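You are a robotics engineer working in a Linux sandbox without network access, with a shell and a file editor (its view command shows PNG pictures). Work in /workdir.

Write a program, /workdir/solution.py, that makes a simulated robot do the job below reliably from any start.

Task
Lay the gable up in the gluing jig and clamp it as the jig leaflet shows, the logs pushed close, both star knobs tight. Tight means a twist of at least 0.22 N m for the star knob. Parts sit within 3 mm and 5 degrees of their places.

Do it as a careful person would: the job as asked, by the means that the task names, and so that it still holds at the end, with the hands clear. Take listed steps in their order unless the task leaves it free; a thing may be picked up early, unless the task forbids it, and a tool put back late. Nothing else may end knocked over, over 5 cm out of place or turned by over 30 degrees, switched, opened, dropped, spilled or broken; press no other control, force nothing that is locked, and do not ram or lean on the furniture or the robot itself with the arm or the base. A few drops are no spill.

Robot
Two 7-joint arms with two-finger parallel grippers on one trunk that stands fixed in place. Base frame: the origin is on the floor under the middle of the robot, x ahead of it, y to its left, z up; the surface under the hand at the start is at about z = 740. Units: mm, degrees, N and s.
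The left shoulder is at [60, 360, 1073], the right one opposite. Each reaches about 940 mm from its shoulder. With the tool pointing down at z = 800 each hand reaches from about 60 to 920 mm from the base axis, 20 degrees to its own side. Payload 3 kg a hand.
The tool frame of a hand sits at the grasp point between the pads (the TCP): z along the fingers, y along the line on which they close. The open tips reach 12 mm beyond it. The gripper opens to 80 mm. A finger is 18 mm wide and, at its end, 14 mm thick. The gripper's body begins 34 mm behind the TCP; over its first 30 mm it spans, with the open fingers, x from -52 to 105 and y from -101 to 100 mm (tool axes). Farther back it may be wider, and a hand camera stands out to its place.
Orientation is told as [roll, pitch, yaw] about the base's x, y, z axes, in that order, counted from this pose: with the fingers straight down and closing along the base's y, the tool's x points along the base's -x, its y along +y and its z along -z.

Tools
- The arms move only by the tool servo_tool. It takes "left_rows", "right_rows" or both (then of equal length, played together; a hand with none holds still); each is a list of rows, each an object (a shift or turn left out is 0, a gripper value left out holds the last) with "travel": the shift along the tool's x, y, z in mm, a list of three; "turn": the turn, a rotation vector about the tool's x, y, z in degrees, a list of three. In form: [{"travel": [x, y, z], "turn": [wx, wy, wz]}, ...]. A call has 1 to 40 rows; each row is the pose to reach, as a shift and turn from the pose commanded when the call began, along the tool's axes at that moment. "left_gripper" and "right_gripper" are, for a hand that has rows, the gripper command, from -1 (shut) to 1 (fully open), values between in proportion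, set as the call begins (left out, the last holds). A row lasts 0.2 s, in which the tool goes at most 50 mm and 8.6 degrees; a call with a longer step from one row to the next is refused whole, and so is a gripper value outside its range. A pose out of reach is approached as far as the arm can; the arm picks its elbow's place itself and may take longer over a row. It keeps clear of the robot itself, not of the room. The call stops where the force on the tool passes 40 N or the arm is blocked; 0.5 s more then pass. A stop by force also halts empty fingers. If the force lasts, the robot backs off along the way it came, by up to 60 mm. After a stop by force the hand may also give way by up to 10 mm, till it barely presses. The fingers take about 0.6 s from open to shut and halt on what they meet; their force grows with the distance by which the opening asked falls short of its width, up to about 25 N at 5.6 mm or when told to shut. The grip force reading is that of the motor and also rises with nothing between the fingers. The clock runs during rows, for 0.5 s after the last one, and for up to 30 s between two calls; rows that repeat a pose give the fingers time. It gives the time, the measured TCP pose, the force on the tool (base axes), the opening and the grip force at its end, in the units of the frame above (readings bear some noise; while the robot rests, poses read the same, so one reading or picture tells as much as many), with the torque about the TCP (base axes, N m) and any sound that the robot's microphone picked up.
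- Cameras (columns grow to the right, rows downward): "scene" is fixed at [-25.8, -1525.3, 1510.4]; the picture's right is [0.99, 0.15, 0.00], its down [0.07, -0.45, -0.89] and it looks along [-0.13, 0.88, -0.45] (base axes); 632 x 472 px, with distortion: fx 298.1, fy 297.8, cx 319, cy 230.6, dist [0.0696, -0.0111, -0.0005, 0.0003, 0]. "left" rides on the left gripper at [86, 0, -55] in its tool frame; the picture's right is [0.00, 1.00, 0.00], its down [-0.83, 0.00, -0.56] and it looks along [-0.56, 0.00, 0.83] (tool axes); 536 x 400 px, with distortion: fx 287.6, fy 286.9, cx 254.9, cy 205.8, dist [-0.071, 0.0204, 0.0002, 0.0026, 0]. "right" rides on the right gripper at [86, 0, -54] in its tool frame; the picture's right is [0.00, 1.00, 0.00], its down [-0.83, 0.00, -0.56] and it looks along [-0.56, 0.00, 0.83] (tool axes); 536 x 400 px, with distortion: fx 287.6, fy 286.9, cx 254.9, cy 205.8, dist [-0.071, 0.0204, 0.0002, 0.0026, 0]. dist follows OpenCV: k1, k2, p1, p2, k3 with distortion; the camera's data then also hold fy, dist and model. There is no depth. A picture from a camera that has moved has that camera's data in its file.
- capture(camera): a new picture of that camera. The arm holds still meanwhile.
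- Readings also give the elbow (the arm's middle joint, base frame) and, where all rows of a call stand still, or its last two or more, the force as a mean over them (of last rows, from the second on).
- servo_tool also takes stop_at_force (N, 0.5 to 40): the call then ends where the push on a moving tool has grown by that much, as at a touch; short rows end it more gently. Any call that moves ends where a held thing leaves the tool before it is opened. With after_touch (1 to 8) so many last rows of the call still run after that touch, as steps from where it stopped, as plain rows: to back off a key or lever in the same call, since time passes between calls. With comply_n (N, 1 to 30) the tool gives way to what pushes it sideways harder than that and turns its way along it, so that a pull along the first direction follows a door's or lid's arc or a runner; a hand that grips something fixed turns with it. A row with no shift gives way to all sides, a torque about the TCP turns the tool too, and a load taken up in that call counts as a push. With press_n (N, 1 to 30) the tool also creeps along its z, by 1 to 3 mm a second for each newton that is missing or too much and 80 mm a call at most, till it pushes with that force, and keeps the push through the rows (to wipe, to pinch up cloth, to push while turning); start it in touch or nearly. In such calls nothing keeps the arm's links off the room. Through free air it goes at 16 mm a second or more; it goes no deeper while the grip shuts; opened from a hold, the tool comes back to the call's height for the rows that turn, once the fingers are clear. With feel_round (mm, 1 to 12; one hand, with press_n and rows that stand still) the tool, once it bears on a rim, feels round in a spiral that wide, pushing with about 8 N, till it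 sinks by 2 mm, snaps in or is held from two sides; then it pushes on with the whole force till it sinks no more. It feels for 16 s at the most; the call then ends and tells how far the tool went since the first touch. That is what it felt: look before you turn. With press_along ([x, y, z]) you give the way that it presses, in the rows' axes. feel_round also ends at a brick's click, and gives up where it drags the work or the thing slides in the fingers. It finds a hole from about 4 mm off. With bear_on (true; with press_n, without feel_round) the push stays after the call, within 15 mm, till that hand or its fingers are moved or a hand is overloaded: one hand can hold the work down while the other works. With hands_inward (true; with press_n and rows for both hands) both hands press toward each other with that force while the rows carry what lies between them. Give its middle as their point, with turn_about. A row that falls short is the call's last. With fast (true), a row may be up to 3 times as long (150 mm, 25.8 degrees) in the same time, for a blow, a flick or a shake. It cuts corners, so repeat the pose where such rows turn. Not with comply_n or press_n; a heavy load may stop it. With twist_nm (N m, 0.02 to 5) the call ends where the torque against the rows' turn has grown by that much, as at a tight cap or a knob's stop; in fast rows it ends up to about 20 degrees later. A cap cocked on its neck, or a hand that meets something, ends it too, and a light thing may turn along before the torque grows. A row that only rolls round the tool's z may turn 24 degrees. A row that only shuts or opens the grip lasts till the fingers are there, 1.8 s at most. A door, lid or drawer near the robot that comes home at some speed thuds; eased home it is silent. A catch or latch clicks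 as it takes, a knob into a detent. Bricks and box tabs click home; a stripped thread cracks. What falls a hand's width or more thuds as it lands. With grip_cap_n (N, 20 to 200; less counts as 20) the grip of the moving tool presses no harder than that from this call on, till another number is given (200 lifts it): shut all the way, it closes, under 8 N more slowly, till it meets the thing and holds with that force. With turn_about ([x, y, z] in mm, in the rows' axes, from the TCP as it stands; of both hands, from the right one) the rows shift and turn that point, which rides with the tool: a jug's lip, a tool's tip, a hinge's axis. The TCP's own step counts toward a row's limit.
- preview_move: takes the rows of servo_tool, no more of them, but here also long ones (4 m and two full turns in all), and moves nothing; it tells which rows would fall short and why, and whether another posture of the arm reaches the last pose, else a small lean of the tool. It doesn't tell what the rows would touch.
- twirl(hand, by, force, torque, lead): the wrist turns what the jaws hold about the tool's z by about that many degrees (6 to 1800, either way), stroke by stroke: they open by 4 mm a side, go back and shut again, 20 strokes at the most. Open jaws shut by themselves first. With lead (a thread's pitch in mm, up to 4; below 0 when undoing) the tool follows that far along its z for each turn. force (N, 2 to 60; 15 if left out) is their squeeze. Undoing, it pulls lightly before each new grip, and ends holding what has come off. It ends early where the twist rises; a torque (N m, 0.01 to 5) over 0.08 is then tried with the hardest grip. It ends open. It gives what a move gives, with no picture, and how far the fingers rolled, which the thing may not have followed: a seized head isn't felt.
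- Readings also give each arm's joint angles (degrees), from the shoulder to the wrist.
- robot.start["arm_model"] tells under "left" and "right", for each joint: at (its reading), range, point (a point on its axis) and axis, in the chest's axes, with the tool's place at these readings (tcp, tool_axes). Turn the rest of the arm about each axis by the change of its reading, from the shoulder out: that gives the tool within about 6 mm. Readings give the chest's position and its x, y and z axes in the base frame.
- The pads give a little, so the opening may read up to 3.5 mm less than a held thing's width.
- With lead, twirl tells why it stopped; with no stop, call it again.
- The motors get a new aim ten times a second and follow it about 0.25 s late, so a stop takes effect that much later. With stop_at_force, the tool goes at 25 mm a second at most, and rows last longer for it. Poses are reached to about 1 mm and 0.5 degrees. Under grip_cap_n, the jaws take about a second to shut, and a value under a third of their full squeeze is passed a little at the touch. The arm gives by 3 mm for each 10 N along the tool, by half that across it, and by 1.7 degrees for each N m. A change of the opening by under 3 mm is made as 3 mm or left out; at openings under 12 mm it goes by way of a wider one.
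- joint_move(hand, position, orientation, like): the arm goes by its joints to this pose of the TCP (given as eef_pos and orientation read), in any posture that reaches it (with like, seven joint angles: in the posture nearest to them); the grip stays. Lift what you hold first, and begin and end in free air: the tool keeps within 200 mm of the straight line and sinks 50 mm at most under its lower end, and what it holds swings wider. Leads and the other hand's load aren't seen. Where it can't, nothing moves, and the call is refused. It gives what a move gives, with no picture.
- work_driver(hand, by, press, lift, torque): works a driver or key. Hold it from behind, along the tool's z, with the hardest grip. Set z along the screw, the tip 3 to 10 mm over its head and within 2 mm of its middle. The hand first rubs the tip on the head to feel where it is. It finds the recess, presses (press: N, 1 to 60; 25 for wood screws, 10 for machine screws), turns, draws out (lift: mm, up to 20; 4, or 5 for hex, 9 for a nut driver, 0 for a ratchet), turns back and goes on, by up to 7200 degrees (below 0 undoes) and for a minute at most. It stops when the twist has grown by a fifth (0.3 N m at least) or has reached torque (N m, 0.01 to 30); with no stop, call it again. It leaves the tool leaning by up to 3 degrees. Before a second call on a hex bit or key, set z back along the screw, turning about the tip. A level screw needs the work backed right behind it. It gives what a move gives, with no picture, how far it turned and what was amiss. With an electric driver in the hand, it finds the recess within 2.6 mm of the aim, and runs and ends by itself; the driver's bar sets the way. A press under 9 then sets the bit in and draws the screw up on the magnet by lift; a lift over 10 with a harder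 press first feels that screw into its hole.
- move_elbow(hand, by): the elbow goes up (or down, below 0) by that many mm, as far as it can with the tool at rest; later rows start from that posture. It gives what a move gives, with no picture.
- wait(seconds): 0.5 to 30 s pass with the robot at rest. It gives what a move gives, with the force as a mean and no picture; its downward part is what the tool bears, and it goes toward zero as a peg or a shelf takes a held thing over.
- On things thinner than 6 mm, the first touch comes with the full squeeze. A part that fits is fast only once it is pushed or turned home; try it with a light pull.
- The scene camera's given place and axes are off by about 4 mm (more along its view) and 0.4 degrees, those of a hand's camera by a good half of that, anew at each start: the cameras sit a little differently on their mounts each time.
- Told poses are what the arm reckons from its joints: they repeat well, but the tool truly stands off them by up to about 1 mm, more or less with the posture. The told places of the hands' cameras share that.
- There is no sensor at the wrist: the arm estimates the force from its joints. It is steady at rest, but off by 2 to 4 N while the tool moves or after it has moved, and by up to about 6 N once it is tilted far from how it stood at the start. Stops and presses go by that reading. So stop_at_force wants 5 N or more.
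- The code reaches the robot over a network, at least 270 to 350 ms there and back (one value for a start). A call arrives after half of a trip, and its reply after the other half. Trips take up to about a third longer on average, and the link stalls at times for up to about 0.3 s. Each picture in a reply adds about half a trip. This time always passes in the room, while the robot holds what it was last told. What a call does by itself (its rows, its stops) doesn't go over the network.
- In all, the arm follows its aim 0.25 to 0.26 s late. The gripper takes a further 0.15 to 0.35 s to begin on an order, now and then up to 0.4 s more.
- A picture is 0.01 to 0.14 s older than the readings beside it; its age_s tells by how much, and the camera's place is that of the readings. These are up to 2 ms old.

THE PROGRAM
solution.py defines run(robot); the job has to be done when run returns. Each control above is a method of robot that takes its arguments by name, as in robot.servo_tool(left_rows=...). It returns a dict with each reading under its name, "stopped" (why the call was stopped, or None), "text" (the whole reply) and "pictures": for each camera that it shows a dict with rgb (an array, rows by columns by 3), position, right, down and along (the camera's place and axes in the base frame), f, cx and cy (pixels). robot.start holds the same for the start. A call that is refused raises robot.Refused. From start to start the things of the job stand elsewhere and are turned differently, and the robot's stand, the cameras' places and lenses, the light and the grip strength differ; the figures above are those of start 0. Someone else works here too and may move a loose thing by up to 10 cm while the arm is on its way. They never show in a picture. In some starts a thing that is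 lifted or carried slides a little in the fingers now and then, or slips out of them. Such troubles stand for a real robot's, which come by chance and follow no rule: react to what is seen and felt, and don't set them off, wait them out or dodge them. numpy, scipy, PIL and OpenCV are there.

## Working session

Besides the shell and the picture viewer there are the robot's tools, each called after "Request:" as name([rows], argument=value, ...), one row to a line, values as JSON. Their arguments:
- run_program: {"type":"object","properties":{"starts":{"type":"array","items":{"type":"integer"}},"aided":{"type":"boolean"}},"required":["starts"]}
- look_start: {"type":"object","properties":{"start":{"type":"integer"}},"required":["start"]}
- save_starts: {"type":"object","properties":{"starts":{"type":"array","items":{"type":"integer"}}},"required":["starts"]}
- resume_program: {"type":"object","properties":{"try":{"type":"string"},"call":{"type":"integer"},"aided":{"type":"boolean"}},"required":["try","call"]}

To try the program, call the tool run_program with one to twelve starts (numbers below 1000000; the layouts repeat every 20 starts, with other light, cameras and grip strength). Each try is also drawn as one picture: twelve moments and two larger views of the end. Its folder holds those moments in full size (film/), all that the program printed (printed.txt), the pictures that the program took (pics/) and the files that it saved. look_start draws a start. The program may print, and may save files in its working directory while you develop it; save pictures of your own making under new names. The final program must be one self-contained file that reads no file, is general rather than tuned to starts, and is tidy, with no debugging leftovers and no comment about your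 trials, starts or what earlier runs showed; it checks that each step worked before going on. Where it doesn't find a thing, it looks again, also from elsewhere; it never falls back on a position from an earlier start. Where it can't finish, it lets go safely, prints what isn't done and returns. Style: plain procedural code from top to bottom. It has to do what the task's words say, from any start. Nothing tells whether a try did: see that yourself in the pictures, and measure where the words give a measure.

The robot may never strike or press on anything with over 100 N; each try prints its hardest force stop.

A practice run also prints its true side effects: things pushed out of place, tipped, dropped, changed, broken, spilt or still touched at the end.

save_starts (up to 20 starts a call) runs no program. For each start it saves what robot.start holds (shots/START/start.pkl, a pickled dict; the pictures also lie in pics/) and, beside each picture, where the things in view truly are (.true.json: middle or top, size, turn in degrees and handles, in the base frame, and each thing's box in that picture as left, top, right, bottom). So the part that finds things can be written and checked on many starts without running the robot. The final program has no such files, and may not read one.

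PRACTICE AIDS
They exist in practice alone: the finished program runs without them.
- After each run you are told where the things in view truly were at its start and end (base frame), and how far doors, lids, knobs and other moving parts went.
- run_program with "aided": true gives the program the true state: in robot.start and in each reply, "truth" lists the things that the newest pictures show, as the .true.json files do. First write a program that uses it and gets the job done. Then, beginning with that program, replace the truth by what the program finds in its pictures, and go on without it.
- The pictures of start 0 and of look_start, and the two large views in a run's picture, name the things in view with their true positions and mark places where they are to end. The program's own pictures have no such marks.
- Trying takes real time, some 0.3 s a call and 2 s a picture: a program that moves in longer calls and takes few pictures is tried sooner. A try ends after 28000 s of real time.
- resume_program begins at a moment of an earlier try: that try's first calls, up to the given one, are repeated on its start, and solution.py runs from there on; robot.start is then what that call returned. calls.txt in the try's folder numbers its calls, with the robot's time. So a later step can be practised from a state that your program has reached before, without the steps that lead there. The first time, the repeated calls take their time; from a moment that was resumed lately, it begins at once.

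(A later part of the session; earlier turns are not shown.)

```bash
cd /workdir && cat src/50_plan.py
```

```text
# ---------------------------------------------------------------- planning

def shoulder_of(hand):
    return SHOULDER * [1, SIDE[hand], 1]


def stretch(hand, tool):
    """How far the arm has to stretch for a tool pose; its last joint sits 88 mm off the tool's axis."""
    wrist = apply(tool, [0, 0, -207]) - shoulder_of(hand)
    along = wrist @ tool[:3, 2]
    return np.hypot(along, np.linalg.norm(wrist - along * tool[:3, 2]) - 88)


def strain(hand, tool):
    """The aim that gives a tool pose, and how awkward that is for the arm (infinite if out of reach)."""
    x, y, _ = tool[:3, 3] - shoulder_of(hand)
    bearing = np.degrees(np.arctan2(y, x))
    middle = bearing - 45 * SIDE[hand]
    aim = aim_of(tool, middle)
    length = stretch(hand, tool)
    cost = (0.004 * abs(aim[5] - bearing) + 0.12 * max(abs(aim[5] - middle) - 145, 0) + 0.02 * abs(bearing)
            + 0.1 * max(length - FARTHEST + 15, NEAREST + 20 - length, 0) + 0.03 * tilt_of(tool @ FINGERS_DOWN))
    return aim, cost if NEAREST < length < FARTHEST else np.inf


def within_reach(hand, aim):
    """The aim, drawn toward the shoulder as far as needed."""
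    aim = np.array(aim, float)
    while stretch(hand, tool_frame(aim)) > FARTHEST - 10:
        aim[:2] += 0.02 * (shoulder_of(hand)[:2] - aim[:2])
    return aim


def eased(hand, aim):
    """The aim, with the hand leant away from the shoulder as far as the elbow needs."""
    axis = np.cross([0, 0, 1], aim[:3] - shoulder_of(hand))
    lean = Rotation.from_rotvec(axis / np.linalg.norm(axis) * 0.5, degrees=True).as_matrix()
    tool = tool_frame(aim)
    while stretch(hand, tool) < NEAREST and tool[2, 2] < -0.5:
        tool[:3, :3] = lean @ tool[:3, :3]
    return aim_of(tool, aim[5])


def camera_aim(hand, place, pitch):
    """The aim that puts the hand's camera at a place, looking forward and down."""
    aim = np.r_[0, 0, 0, 0, pitch, 0.0]
    aim[:3] = place - apply(tool_frame(aim), CAMERA_PLACE)
    return within_reach(hand, aim)


def hand_points(opening):
    """Points on the undersides of the fingers, the gripper's body, its camera and the wrist."""
    def patch(x0, x1, y0, y1, z, step):
        xs, ys = (np.linspace(a, b, int(np.ceil((b - a) / step)) + 1) for a, b in ((x0, x1), (y0, y1)))
        return [[x, y, z] for x in xs for y in ys]

    inner = opening / 2
    finger = (patch(-9, 9, inner, inner + FINGER_THICKNESS, 12, 3.5) + patch(-9, 9, inner + 15, inner + 15, 2, 6)
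              + patch(-10, 10, inner + 17, inner + 17, -6, 5) + patch(-11, 11, inner + 22, inner + 27, -18, 6))
    body = (patch(-21, 21, -103, 103, -31, 7) + patch(-54, -25, -21, 21, -40, 7) + patch(70, 110, -46, 46, -44, 8)
            + patch(-62, 62, -62, 62, -110, 62) + patch(-75, 75, -75, 75, -220, 75))
    return np.vstack([finger, np.array(finger) * [1, -1, 1], body])


def rise_needed(heights, points):
    return max(float(np.max(height_at(heights, points) + 1.0 - points[:, 2])), 0.0)


def intrusion(points):
    """How far points reach into the room behind the jig, where the leaflets lean back."""
    return max(float(np.max(points[:, 0] - 0.72 * (points[:, 2] - job.table_z))) - job.bench[0] - 300, 0.0)


def on_edge(kind, pose):
    return not SHAPES[kind]["round"] and abs(pose[2, 1]) > 0.8


def tipping_way(pose):
    """The level direction in which a log on its edge must fall to turn its short side away from the robot."""
    return np.sign(pose[2, 1] * pose[0, 2]) * pose[:3, 2] * [1, 1, 0]


def grips(part):
    """Ways to take a part: tool poses, each with the line that the pads are to cover and a cost."""
    shape = SHAPES[part.kind]
    foot, top = shape["span"]
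    pose = part.pose @ frame((0, 0, (foot + top) / 2))
    width, half = np.ptp(shape["outline"][:, 1]), (top - foot) / 2
    if on_edge(part.kind, pose):
        pose, width, half = pose @ frame(angles=(-90 * np.sign(pose[2, 1]), 0, 0)), 2 * half, width / 2
    leaning = tilt_of(pose) > 5
    pitches = (0, 12, -12, 24, -24) + tuple(range(-180, 180, 12) if leaning else ())
    for rank, offset in enumerate(GRIP_AT[part.kind]):
        line = apply(pose, np.linspace([offset, 0, -half], [offset, 0, half], 15))
        for spin in range(0, 360, 15 if shape["round"] else 180):
            for pitch in set(pitches):
                for roll in (0, -7, 7, -14, 14) if leaning and not shape["round"] else (0,):
                    tool = pose @ frame((offset, 0, 0), (roll, pitch, spin)) @ frame((0, 0, 8)) @ FINGERS_DOWN
                    stays_tipped = max(pitch - 28, -50 - pitch, 0)
                    if tool[2, 2] < -0.6:
                        yield tool, line, width, 0.7 * rank + 0.1 * (abs(roll) + min(abs(pitch), 30)) + 0.3 * stays_tipped


def held_pose(kind, tool, pose):
    """A part's pose in the tool frame once the pads have centred it and squared it up."""
    held = inverse(tool) @ pose
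    held[1, 3] = 0.0
    if SHAPES[kind]["round"]:
        across = np.array([0.0, 1.0, 0.0]) - held[1, 2] * held[:3, 2]
    else:
        across = held[:3, 1 + np.argmax(np.abs(held[1, 1:3]))]
    across = across * np.sign(across[1]) / np.linalg.norm(across)
    held[:3, :3] = Rotation.align_vectors([[0, 1, 0]], [across])[0].as_matrix() @ held[:3, :3]
    return held


def plan_placing(hand, kind, held, place, heights):
    """The best aim for holding a part at its place, and its cost (infinite if there is none)."""
    best = None, np.inf
    if kind == "knob" and held[2, 2] > -np.cos(np.radians(5)):
        return best
    points = hand_points(np.ptp(SHAPES[kind]["outline"][:, 1]) + 7)
    for spin in range(0, 360, 15) if SHAPES[kind]["round"] else [0]:
        tool = place @ frame(angles=(0, 0, spin)) @ inverse(held)
        aim, cost = strain(hand, tool)
        cost += 0.1 * intrusion(apply(tool, points))
        if cost < best[1] and tool[2, 2] < -0.75 and rise_needed(heights, apply(tool, points)) < 2 + 5 * (kind == "washer"):
            best = aim, cost
    return best


def plan_grasp(part, step, hands=tuple(SIDE)):
    """The best way to take a part, counting how it can then be put in its place; None if there is none."""
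    others = all_things(but=part)
    rooms = [(7.0, height_map(others, 4), 0.0), (2.5, height_map(others, 1), 2.5)]
    options = []
    for ideal, line, width, cost in grips(part):
        for gap, heights, cramped in rooms:
            points = apply(ideal, hand_points(width + 2 * gap))
            tool = frame((0, 0, rise_needed(heights, points))) @ ideal
            x, _, z = apply(inverse(tool), line).T
            covered = np.mean((np.abs(x) < 8.5) & (z > -5.5) & (z < 12))
            for hand in hands if covered > 0.05 else ():
                aim, awkward = strain(hand, tool)
                total = cost + cramped + awkward + 25 * max(0.7 - covered, 0) + 0.15 * intrusion(points)
                for failed in job.failed_grasps:
                    if failed.hand == hand and np.linalg.norm(aim[:3] - failed.aim[:3]) < 60:
                        total += 1 + 4 * (np.abs(aim - failed.aim).max() < 10)
                options.append(SimpleNamespace(hand=hand, aim=aim, tool=tool, width=width, opening=width + 2 * gap,
                                               shallow=covered < 0.35, cost=total))
    best, heights = None, height_map(others, 1)
    for option in sorted(options, key=lambda option: option.cost):
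        if option.cost >= (np.inf if best is None else best.cost):
            break
        held = held_pose(part.kind, option.tool, part.pose)
        option.cost += min(plan_placing(option.hand, part.kind, held, set_down_pose(step), heights)[1], 14)
        if best is None or option.cost < best.cost:
            best = option
    return best


def plan_drag(part):
    """For a hemmed-in part: a hand, its aim on the part's top, and the shift that brings it into the open."""
    others = all_things(but=part)
    heights, surroundings = height_map(others, 0), height_map(others, 20)
    points = apply(part.pose, SHAPES[part.kind]["points"])
    foot, top = points[:, 2].min(), points[:, 2].max()

    def hindrance(shift):
        blocked = np.mean([height_at(heights, points + share * shift) > foot + 3 for share in (0.3, 0.6, 1)])
        off_the_table = part.pose[0, 3] + shift[0] < job.bench[0] - 30 and shift[0] < 0
        return 5 * blocked + np.mean(height_at(surroundings, points + shift) > foot + 3) + off_the_table

    shift = min(np.c_[circle(30.0), np.zeros(24)], key=hindrance)
    options = []
    for hand in SIDE:
        for turn in range(0, 360, 30):
            tool = tool_frame(np.r_[part.pose[:2, 3] + 0.1 * shift[:2], top + 12, 0, 0, yaw_of(part.pose) + turn])
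            aim, cost = strain(hand, tool)
            options.append((cost + rise_needed(heights, apply(tool, hand_points(0))) + (turn % 180 != 90), hand, aim))
    cost, hand, aim = min(options, key=lambda option: option[0])
    if cost == np.inf:
        raise Mishap(f"the {part.kind} is out of reach")
    return hand, aim, shift


def set_down_pose(step):
    """Where a step's part is let go: a log short of its place, to leave room for the finger."""
    kind, place = STEPS[step]
    return job.jig @ frame((-23 * (kind in LOGS), 0, 0)) @ place


def plan_setting_aside(hand, kind, held):
    """The aim that stands a held part as upright as can be on the free table before the jig."""
    heights = height_map(all_things(), 10)
    shape, options = SHAPES[kind], []
    points = hand_points(np.ptp(shape["outline"][:, 1]) + 20)
    for y in (0, -60, 60, -120, 120):
        for yaw in (0, 90, -90) if shape["round"] else (90, -90):
            for pitch in range(-30, 54, 3):
                tool = tool_frame([0, 0, 0, 0, pitch, yaw])
                pose = tool @ held
                lowest = apply(pose, shape["corners"])[:, 2].min()
                x = -20 * tipping_way(pose)[0] if on_edge(kind, pose) else 0
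                shift = frame(job.bench + [x - pose[0, 3], y - pose[1, 3], -lowest])
                drop = max(rise_needed(heights, apply(shift @ tool, points)),
                           rise_needed(heights, apply(shift @ pose, shape["points"])) - 1)
                aim, cost = strain(hand, frame((0, 0, drop)) @ shift @ tool)
                slant = tilt_of(pose) if shape["round"] else np.degrees(np.arcsin(abs(pose[2, 0])))
                options.append((cost + 0.2 * slant + drop + 0.01 * abs(y), aim))
    return min(options, key=lambda option: option[0])[1]
```

```bash
cd /workdir && cat src/60_move.py src/80_run.py
```

```text
# ---------------------------------------------------------------- moving and looking

def told_aim(hand):
    """The hand's pose as read, with the yaw counted on through the wrist's whole range."""
    aim = np.r_[job.reply[f"{hand}_eef_pos"], job.reply[f"{hand}_orientation"]].astype(float)
    joints = job.reply[f"{hand}_joint angles"]
    near = (joints[6] - joints[0] - joints[2]) * SIDE[hand]
    aim[5] = near + wrap(aim[5] - near)
    return aim


def opening_of(hand):
    return job.reply[f"{hand}_gripper_width"]


def raised(aim, by):
    return np.asarray(aim, float) + [0, 0, by, 0, 0, 0]


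def play(hand, aims, opening=None, **options):
    """Send one call of rows through the aims, and tell whether it was stopped."""
    back = inverse(tool_frame(job.aim[hand]))
    steps = [back @ tool_frame(aim) for aim in aims]
    options[f"{hand}_rows"] = [{"travel": step[:3, 3].tolist(),
                                "turn": Rotation.from_matrix(step[:3, :3]).as_rotvec(degrees=True).tolist()}
                               for step in steps]
    if opening is not None:
        options[f"{hand}_gripper"] = float(np.clip(opening / 40 - 1, -1, 1))
    job.reply = job.robot.servo_tool(**options)
    error = told_aim(hand) - aims[-1]
    ran_freely = not job.reply["stopped"] and "press_n" not in options
    job.aim[hand] = aims[-1] + 0.2 * error if ran_freely and np.abs(error).max() < 2.5 else told_aim(hand)
    if job.held and opening is None and opening_of(hand) < job.held.width - 5:
        kind, job.held = job.held.kind, None
        raise Mishap(f"the {kind} slipped out of the fingers")
    if ran_freely and np.abs(error).max() > 5:
        raise Shortfall(f"the {hand} arm did not get there")
    return bool(job.reply["stopped"])


def rows_between(start, goal, pace, turn):
    """How many rows a move takes, with so much shift and turn in each."""
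    angles = np.abs(goal - start)[3:]
    return max(int(np.ceil(max(np.linalg.norm((goal - start)[:3]) / pace, np.hypot(angles[0] + angles[2], angles[1]) / turn))), 1)


def glide(hand, *goals, opening=None, pace=45.0):
    """Move through free air, easing into and out of each goal."""
    aims, here = [job.aim[hand]], job.aim[hand]
    for goal in goals:
        if np.abs(goal - here).max() > 0.05 or len(aims) == 1:
            shares = np.r_[0.5, np.ones(rows_between(here, goal, pace, 7.5) - 1), 0.5]
            for share in np.cumsum(shares) / shares.sum():
                aim = eased(hand, here + (goal - here) * share)
                aims += list(np.linspace(aims[-1], aim, rows_between(aims[-1], aim, 48, 8) + 1)[1:])
        here = goal
    for first in range(1, len(aims), 40):
        if play(hand, aims[first:first + 40], opening if first == 1 else None):
            raise Mishap(f"the {hand} hand was stopped on its way: {job.reply['stopped'][:90]}")


def creep(hand, *goals, pace=2.0):
    """Move slowly through the goals till something is touched, and tell whether it was."""
    aims, here = [], job.aim[hand]
    for goal in goals:
        aims += list(np.linspace(here, goal, rows_between(here, goal, pace, 2) + 1)[1:])
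        here = goal
    return any(play(hand, aims[first:first + 40], stop_at_force=TOUCH_FORCE) for first in range(0, len(aims), 40))


def set_jaws(hand, opening):
    play(hand, [job.aim[hand]], opening)


def travel(hand, goal, opening=None):
    """Rise clear of everything, cross over, turning well away from the leaflets, and come down."""
    level = TRAVEL_Z
    for aim in (job.aim[hand], goal) if job.held else ():
        corners = apply(tool_frame(aim) @ job.held.pose, SHAPES[job.held.kind]["corners"])
        level = max(level, aim[2] - corners[:, 2].min() + job.table_z + 88)
    ends = [np.r_[aim[:2], max(aim[2], level), aim[3:]] for aim in (job.aim[hand], goal)]
    if abs(ends[0][5] - ends[1][5]) > 15:
        ends[1:1] = [np.r_[min(aim[0], job.bench[0] + 235 + 0.7 * (aim[2] - TRAVEL_Z)), aim[1:]] for aim in ends]
    glide(hand, *ends, goal, opening=opening)


def parking_aim(hand):
    return np.array([380.0, 760.0 * SIDE[hand], 1100.0, 0, 0, 20.0 * SIDE[hand]])


def park(hand):
    travel(hand, parking_aim(hand), 80)


def unwind(hand):
    """Lift the hand high, and bring an arm that has run into a limit back to its first posture."""
    with suppress(Shortfall):
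        glide(hand, within_reach(hand, raised(job.aim[hand], parking_aim(hand)[2] - job.aim[hand][2])))
    if job.aim[hand][2] > TRAVEL_Z + 60:
        job.reply = job.robot.joint_move(hand=hand, position=parking_aim(hand)[:3].tolist(), orientation=parking_aim(hand)[3:].tolist(),
                                         like=list(job.robot.start[f"{hand}_joint angles"]))
        job.aim[hand] = told_aim(hand)


def use(hand):
    """Make room for this hand by parking the other one."""
    if job.hand not in (None, hand):
        park(job.hand)
    job.hand = hand


def look(hand):
    picture = job.robot.capture(camera=hand)["pictures"][hand]
    return make_view(picture, hand, tool_frame(told_aim(hand)), opening_of(hand))


def look_from(hand, aim):
    with suppress(Shortfall):
        travel(hand, within_reach(hand, aim), 80)
    return look(hand)
# ---------------------------------------------------------------- the job

def start_job(robot):
    job.robot, job.reply = robot, robot.start
    job.aim = {hand: told_aim(hand) for hand in SIDE}
    job.mount = {hand: np.eye(4) for hand in SIDE}
    job.hand = job.held = job.jig = None
    job.table_z, job.jig_level, job.jig_tint, job.jig_lost = TABLE_Z, {}, {}, False
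    job.bench = np.array([400.0, 0.0, TABLE_Z])
    job.boards, job.pegs, job.loose, job.placed = {}, [], [], {}
    job.failed_grasps, job.doubted = [], []


def get_bearings():
    """Find the jig and calibrate both cameras on it. The bench is the free table before the jig."""
    job.hand = "left"
    for hand in ("right", "left"):
        use(hand)
        if hand == "right":
            find_jig(hand)
            job.bench[:2] = job.jig[:2, 3] - [150, 0]
        calibrate(hand)
    job.table_z = job.bench[2] = np.mean(list(job.jig_level.values())) - JIG_HEIGHT


def recover(trouble):
    """After a mishap: free the hand, get clear, and forget where the loose parts were."""
    hand = job.hand
    if job.held:
        with suppress(Shortfall):
            glide(hand, raised(job.aim[hand], 25), pace=10)
    elif job.aim[hand][2] < TRAVEL_Z - 5:
        with suppress(Shortfall):
            let_go(hand, 8)
    if isinstance(trouble, Shortfall):
        unwind(hand)
    if job.held:
        set_aside(hand)
    else:
        job.loose = []
    if job.jig_lost:
        find_jig(hand)
        job.jig_lost = False


def do_next_step():
    if len(job.jig_level) < len(SIDE):
        get_bearings()
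    step = len(job.placed)
    hand = take(step)
    put(hand, step)
    if step in job.placed:
        check(hand, step)


def run(robot):
    start_job(robot)
    trouble, done, tries = None, 0, 0
    while done < len(STEPS) and tries < TRIES_PER_STEP:
        try:
            if trouble:
                recover(trouble)
            trouble = None
            do_next_step()
        except (Mishap, robot.Refused) as mishap:
            print(f"Setback: {mishap}")
            trouble = mishap
        done, tries = (done + 1, 0) if len(job.placed) > done else (done, tries + 1)
    with suppress(Mishap, robot.Refused):
        if trouble:
            recover(trouble)
    with suppress(Mishap, robot.Refused):
        if not job.held:
            park(job.hand)
    missing = [kind for kind, _ in STEPS[len(job.placed):]]
    print("Not done: " + ", ".join(missing) if missing else "The gable is laid up and clamped.")
```

```bash
cd /workdir && cat src/70_steps.py
```

```text
# ---------------------------------------------------------------- looking round

def find_jig(hand):
    """Find the jig from high up, trying several viewpoints."""
    for x, y in ((540, 0), (440, -150), (440, 150), (620, -200), (620, 200)):
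        view = look_from(hand, [x, y, 1060, 0, 15, 0])
        level = job.table_z + JIG_HEIGHT
        starts = [frame((x, y, level), (0, 0, yaw + turn))
                  for x, y, yaw in spot([top_view(view, level)], "jig", 3) for turn in (0, 180)]
        if starts:
            jig = best_fit([view], "jig", starts, [9, 9, 5, 0.1, 0.1, 4], spans=(9, 9, 6, 6, 4, 4, 2.5, 1.5))
            if jig.score > 0.3:
                job.jig = frame((*jig.pose[:2, 3], level), (0, 0, yaw_of(jig.pose)))
                return
    raise Mishap("the jig was not found")


def calibrate(hand):
    """Find how the hand's camera sits on its mount, from views of the jig with the hand turned."""
    x, y = job.jig[:2, 3]
    aims = [[x, y, job.table_z + 190, 0, 25, 0]] + [[x, y, job.table_z + 130, 0, 0, -turn * SIDE[hand]] for turn in (0, 90, 180)]
    views = [look_from(hand, aim) for aim in aims]
    job.mount[hand] = np.eye(4)
    pose = fit(views, "jig", job.jig, [3, 3, 1, 0.1, 0.1, 2], spans=(12, 12, 8, 8, 6, 6, 4, 4, 2.5, 2.5, 1.5, 1.5),
               mount_slack=[2, 2, 5, 0.4, 0.4, 0.4])
    if support(views, "jig", pose) < 0.45:
        raise Mishap("the views of the jig do not agree")
    job.jig = pose
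    job.jig_level[hand] = pose[2, 3]
    job.jig_tint[hand] = tint(views, "jig", pose, [0.9, 0.9, 0])


def survey(side, kinds, away, shift):
    """Look over a stretch of the table on one side of the jig, and note what lies there."""
    hand = "left" if side > 0 else "right"
    use(hand)
    views = []
    for x, y, pitch in ((0, 0, 20), (150, 0, 10), (150, 170, 10), (0, 170, 20)):
        place = job.bench + [x + shift, side * (away + y + shift), 260]
        views.append(look_from(hand, camera_aim(hand, place, pitch)))
    if away > 150:
        find_board(views, side)
    find_parts(views, kinds)


def search(kind):
    """The loose parts of a kind. If none is known, look for them: on their board, on the jig, and beyond."""
    side, kin = (1, LOGS[::-1]) if kind in LOGS else (-1, CLAMP_PARTS)
    every_kind = LOGS[::-1] + CLAMP_PARTS
    for shift in (0, 45):
        for stretch_side, kinds, away in ((side, kin, 240), (side, every_kind, -85),
                                          (-side, every_kind, 240), (side, kin, 450)):
            if not any(part.kind == kind for part in job.loose):
                survey(stretch_side, kinds, away, shift)
    parts = [part for part in job.loose if part.kind == kind]
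    if not parts:
        job.doubted = []
        raise Mishap(f"the {kind} was not found")
    return parts


def follow_jig(view, others):
    """Update the jig's pose from one close view, since the jig is loose on the table."""
    start = job.jig.copy()
    start[2, 3] = job.jig_level[view["hand"]]
    jig = best_fit([view], "jig", [start], [4, 4, 0.1, 0.02, 0.02, 3], solids_of(others))
    if jig.score < 0.3:
        job.jig_lost = True
        raise Mishap("the jig is no longer where it was")
    job.jig = jig.pose


# ---------------------------------------------------------------- taking a part

def look_closer(hand, part):
    """A leaning or poorly seen part gets two close views, one from each side."""
    x, y, z = part.pose[:3, 3]
    views = [look_from(hand, camera_aim(hand, [x - 55, y + aside, z + 165], 10)) for aside in (-65, 65)]
    closer = identify_again(views, part)
    if closer.score < 0.7 * FOUND[part.kind]:
        raise Mishap(f"the {part.kind} is no longer where it was")
    part.pose, part.score, part.views = closer.pose, closer.score, views


def backed_off(grasp, by):
    """The grasp's aim drawn back upward between the pads."""
    closing = grasp.tool[:3, 1]
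    return grasp.aim + np.r_[by * (np.array([0, 0, 1]) - closing[2] * closing), 0, 0, 0]


def drag_clear(part):
    """Draw a part that the fingers cannot get round into the open, under the shut fingertips."""
    hand, aim, shift = plan_drag(part)
    use(hand)
    travel(hand, raised(aim, 20), 0)
    creep(hand, raised(aim, -4))
    play(hand, np.linspace(job.aim[hand], job.aim[hand] + np.r_[shift, 0, 0, 0], 13)[1:], press_n=5)
    glide(hand, raised(job.aim[hand], 22), pace=12)


def hover_over(hand, part, step, grasp):
    """Take a last look at a part from just above its grasp, and return the corrected grasp.

    If the part seems gone but was doubted at this place before and found there again, the
    hand's shadow hides it; then the touch and the jaws' width have to tell."""
    travel(hand, backed_off(grasp, 48), grasp.opening + 16)
    view = look(hand)
    seen = best_fit([view], part.kind, [part.pose], slack_of(part), solids_of(all_things(but=part)))
    if seen.score > 0.6 * FOUND[part.kind]:
        moved = np.linalg.norm(seen.pose[:3, 3] - part.pose[:3, 3]) > 2.5
        part.pose = seen.pose if moved else fit(part.views + [view], part.kind, part.pose, slack_of(part))
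        grasp = plan_grasp(part, step, [hand]) or grasp
    elif not times_doubted(part):
        raise Mishap(f"the {part.kind} is no longer where it was")
    if np.abs(backed_off(grasp, 48) - job.aim[hand]).max() > 20:
        travel(hand, backed_off(grasp, 48))
    return grasp


def close_on(hand, part, grasp):
    """Lower the fingers round a part and shut them."""
    glide(hand, backed_off(grasp, 26), opening=grasp.opening, pace=15)
    if creep(hand, backed_off(grasp, -2.5 * grasp.shallow), pace=2.5):
        if job.aim[hand][2] > grasp.aim[2] + 2.5:
            raise Mishap(f"the fingers met something beside the {part.kind}")
        glide(hand, raised(job.aim[hand], 0.4))
    set_jaws(hand, 0)
    if not grasp.width - 4.5 < opening_of(hand) < grasp.width + 3:
        raise Mishap(f"the jaws did not close on the {part.kind}")


def take(step):
    """Pick up a part for a step and return the hand; job.held then tells how it sits in the fingers."""
    kind = STEPS[step][0]
    parts = search(kind)
    plans = [(grasp, part) for part in parts if (grasp := plan_grasp(part, step))]
    if not plans:
        drag_clear(parts[0])
        raise Mishap(f"the {kind} had to be drawn clear first")
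    grasp, part = min(plans, key=lambda plan: plan[0].cost - 5 * plan[1].score)
    hand = grasp.hand
    use(hand)
    try:
        if tilt_of(part.pose) > 2 or part.score < FOUND[kind] + 0.1:
            look_closer(hand, part)
            grasp = plan_grasp(part, step, [hand]) or grasp
        grasp = hover_over(hand, part, step, grasp)
        close_on(hand, part, grasp)
    except Mishap:
        job.doubted.append(part)
        job.failed_grasps.append(grasp)
        raise
    job.loose = [other for other in job.loose if other is not part]
    job.held = SimpleNamespace(kind=kind, width=opening_of(hand), pose=held_pose(kind, tool_frame(told_aim(hand)), part.pose))
    if kind == "washer" and tilt_of(part.pose) < 5:
        job.pegs.append(SimpleNamespace(kind="peg", pose=part.pose))
    grasp.aim = job.aim[hand]
    glide(hand, backed_off(grasp, 25), pace=10)
    return hand


def look_at_held(hand):
    """Update the held part's pose in the fingers, where it may have slid, and return the view."""
    view, held = look(hand), job.held
    slack = [5, 0.3, 4, 0.3, 7, 15 if held.kind == "knob" else 0.3]
    for slides in ([(0, 0, 0)], [(x, z, pitch) for x in (-9, 0, 9) for z in (0, 6) for pitch in (-22, 0, 22)]):
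        starts = [view["tool"] @ frame((x, 0, z + 8), (0, pitch, 0)) @ frame((0, 0, -8)) @ held.pose for x, z, pitch in slides]
        part = best_fit([view], held.kind, starts, slack, axes=view["tool"], spans=(10, 10, 6, 6, 4, 4, 2.5, 2))
        if part.score > FOUND[held.kind]:
            break
    if part.score > 0.6 * FOUND[held.kind]:
        seen = inverse(view["tool"]) @ part.pose
        shift, sight = (seen - held.pose)[:3, 3], CAMERA_PLACE / np.linalg.norm(CAMERA_PLACE)
        if np.linalg.norm(shift) < 2.5:  # One view cannot tell so small a shift along its line of sight.
            seen[:3, 3] -= sight * (sight @ shift)
        held.pose = seen
    return view


def let_go(hand, by):
    """Open the jaws a little and rise clear."""
    opening, job.held = opening_of(hand) + by, None
    set_jaws(hand, opening)
    glide(hand, raised(job.aim[hand], 22), pace=12)


def set_aside(hand):
    """Stand the held part on the table, to take it afresh. One that stands on edge is tipped over."""
    kind, held = job.held.kind, job.held.pose
    aim = plan_setting_aside(hand, kind, held)
    travel(hand, raised(aim, 35))
    creep(hand, aim, pace=3)
    pose = tool_frame(told_aim(hand)) @ held
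    let_go(hand, 14)
    if on_edge(kind, pose):
        tip_over(hand, kind, pose)
    x, y, z = pose[:3, 3]
    job.loose = []
    find_parts([look_from(hand, camera_aim(hand, [x - 45, y + aside, z + 200], 15)) for aside in (-55, 55)], [kind])


def tip_over(hand, kind, pose):
    """Lay a log or bar that stands on edge flat, with one pad sweeping its top round its foot."""
    height, thickness = np.ptp(SHAPES[kind]["outline"][:, 1]), np.ptp(SHAPES[kind]["span"])
    forward, opening = tipping_way(pose), 34
    foot = np.r_[pose[:2, 3], job.table_z] + forward * thickness / 2
    aims = []
    for angle in np.radians([0, 15, 30, 45, 60]):
        ahead = (height - 4) * np.sin(angle) - thickness * np.cos(angle)
        above = (height - 4) * np.cos(angle) + thickness * np.sin(angle)
        aims.append(np.r_[foot + forward * (ahead + opening / 2) + [0, 0, above + 12], 0, 0, job.aim[hand][5]])
    first = aims[0] - np.r_[4 * forward, 0, 0, 0]
    glide(hand, raised(first, 20), opening=opening)
    creep(hand, first, *aims)
    glide(hand, raised(job.aim[hand], 22), pace=12)


# ---------------------------------------------------------------- putting it in the jig

def aim_for(hand, step):
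    """The aim that holds the part where the step lets go of it, or None if it sits too awkwardly."""
    heights = height_map(all_things(), 1)
    aim, _ = plan_placing(hand, job.held.kind, job.held.pose, set_down_pose(step), heights)
    if aim is not None:
        aim[2] += rise_needed(heights, apply(tool_frame(aim), hand_points(job.held.width + 7))) * (job.held.kind == "washer")
    return aim


def bring_over(hand, step):
    """Carry the part over its place, look at it and the jig, and return the corrected aim."""
    aim = aim_for(hand, step)
    if aim is None:
        return None
    travel(hand, np.r_[aim[:2], TRAVEL_Z, aim[3:]])
    view = look_at_held(hand)
    follow_jig(view, placed_things() + [SimpleNamespace(kind=job.held.kind, pose=view["tool"] @ job.held.pose)])
    closer = aim_for(hand, step)
    if closer is not None and np.abs(closer - aim).max() > 12:
        travel(hand, np.r_[closer[:2], TRAVEL_Z, closer[3:]])
    return closer


def lay_log(hand, step, aim):
    """Set a log down behind the last one and push it home."""
    glide(hand, np.r_[aim[:2], job.aim[hand][2], aim[3:]], raised(aim, 18), pace=20)
    if creep(hand, aim) and job.aim[hand][2] > aim[2] + 3:
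        raise Mishap(f"the {job.held.kind} met something on its way down")
    let_go(hand, 8)
    push_home(hand, step)
    job.placed[step] = STEPS[step][1]


def push_home(hand, step):
    """Push a log and those before it against the fence with the back of the shut fingers."""
    rear = STEPS[step][1][0, 3] - LOG_WIDTH / 2 - FINGER_THICKNESS
    start, goal = (aim_of(job.jig @ frame((x, 0, 16), (0, 0, -90 * SIDE[hand])) @ FINGERS_DOWN, 0) for x in (rear - 31, rear + 1.2))
    glide(hand, np.r_[start[:2], max(job.aim[hand][2], start[2] + 20), start[3:]], opening=0, pace=25)
    glide(hand, raised(start, 18), pace=25)
    if creep(hand, start, pace=4):
        raise Mishap("the fingers met something behind the logs")
    creep(hand, goal)
    back = goal + 0.2 * (start - goal)
    glide(hand, np.minimum(back, np.r_[job.aim[hand][0] - 4, back[1:]]), raised(back, 30), pace=15)


def thread_on(hand, step, aim):
    """Lower a part over its post; where it catches, feel for the hole. Tell whether it went on."""
    kind = job.held.kind
    foot = STEPS[step][1][2, 3] + SHAPES[kind]["corners"][:, 2].min()
    above_post = (PIN_TOP if kind == "spacer" else STUD_TOP) - foot
    seated = 9.5 if kind == "knob" else 2.5
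    glide(hand, np.r_[aim[:2], job.aim[hand][2], aim[3:]], raised(aim, above_post + 6), pace=15)
    goal = raised(aim, 6 if kind == "knob" else 0)
    for radius in (2.5, 2.5, 4):
        creep(hand, np.r_[job.aim[hand][:2], goal[2:]], pace=1.5)
        if told_aim(hand)[2] < aim[2] + seated:
            break
        down = tool_frame(job.aim[hand])[:3, :3].T @ [0, 0, -1]
        play(hand, [job.aim[hand]] * 3, press_n=8, feel_round=radius, press_along=down.tolist())
    view = look_at_held(hand)
    error = inverse(job.jig @ STEPS[step][1]) @ view["tool"] @ job.held.pose
    return np.hypot(*error[:2, 3]) < 3 and error[2, 3] < seated + 3 + 4 * (kind == "washer") and tilt_of(error) < 12


def tighten(hand, step):
    """Turn the knob under the fingers till the wrist feels the torque."""
    job.held = None
    for _ in range(5):
        job.reply = job.robot.twirl(hand=hand, by=1440, torque=KNOB_TORQUE, lead=KNOB_PITCH)
        job.aim[hand] = told_aim(hand)
        if "torque asked" in (job.reply["stopped"] or ""):
            job.placed[step] = STEPS[step][1]
            break
    glide(hand, raised(job.aim[hand], 30), opening=56, pace=12)
    if step not in job.placed:
        raise Mishap("the knob did not tighten")


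def put(hand, step):
    """Put the held part in its place, or aside if it has to be taken afresh."""
    kind = job.held.kind
    for _ in range(3):
        aim = bring_over(hand, step)
        if aim is None:
            break
        if kind in LOGS:
            lay_log(hand, step, aim)
            return
        if thread_on(hand, step, aim):
            if kind == "knob":
                tighten(hand, step)
            else:
                let_go(hand, 9)
                job.placed[step] = STEPS[step][1]
            return
        glide(hand, raised(job.aim[hand], 30), pace=10)
    set_aside(hand)


# ---------------------------------------------------------------- checking

def inspect(hand):
    """A view of the jig and what is in it."""
    view = look_from(hand, [job.jig[0, 3] - 20, job.jig[1, 3], job.table_z + 160, 0, 10, 0])
    follow_jig(view, placed_things())
    return view


def misplacement(view, step):
    """How a placed part is seen to sit, in the jig's axes: shift, turn and the share of edges seen."""
    kind, place = STEPS[step]
    others = [thing for other, thing in zip(job.placed, placed_things()) if other != step]
    others.append(SimpleNamespace(kind="jig", pose=job.jig))
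    if kind == "knob":
        starts = [job.jig @ place @ frame((0, 0, rise), (0, 0, turn)) for rise in (0, 6) for turn in (0, 20, 40)]
        part = best_fit([view], kind, starts, [0.2, 0.2, 4, 0.2, 0.2, 15], solids_of(others))
    else:
        part = best_fit([view], kind, [job.jig @ place], [3, 3, 0.3, 0.2, 0.2, 3], solids_of(others))
    seen = inverse(job.jig) @ part.pose
    return seen[:3, 3] - place[:3, 3], wrap(yaw_of(seen) - yaw_of(place)) * (not SHAPES[kind]["round"]), part.score


def sits_well(view, step):
    kind = STEPS[step][0]
    shift, turn, score = misplacement(view, step)
    if kind == "knob":
        return score > 0.5 * FOUND[kind] and shift[2] < 3
    return score > 0.7 * FOUND[kind] and np.linalg.norm(shift) < 2.5 and abs(turn) < 3 and (kind not in LOGS or shift[0] > -1.2)


def push_again(hand, step):
    travel(hand, np.r_[job.jig[0, 3] - 100, job.jig[1, 3], TRAVEL_Z, 0, 0, -90 * SIDE[hand]], 0)
    push_home(hand, step)


def tighten_again(hand, step):
    aim, _ = plan_placing(hand, "knob", frame((0, 0, 12)) @ FINGERS_DOWN, job.jig @ STEPS[step][1], height_map([]))
    travel(hand, raised(aim, 30), 50)
    creep(hand, raised(aim, 3))
    del job.placed[step]
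    tighten(hand, step)


def check(hand, step):
    """Look whether the step's part sits in its place; a log is pushed again, and a knob turned again."""
    kind, last_log = STEPS[step][0], len(LOGS) - 1
    view = inspect(hand)
    for _ in range(2):
        if sits_well(view, step):
            break
        if kind in LOGS:
            push_again(hand, step)
        elif kind == "knob":
            tighten_again(hand, step)
        view = inspect(hand)
    if not sits_well(view, step) and kind != "knob":
        del job.placed[step]
        raise Mishap(f"the {kind} does not sit in its place")
    if kind in ("spacer", "bar", "washer") and not sits_well(view, last_log):
        push_again(hand, last_log)
```

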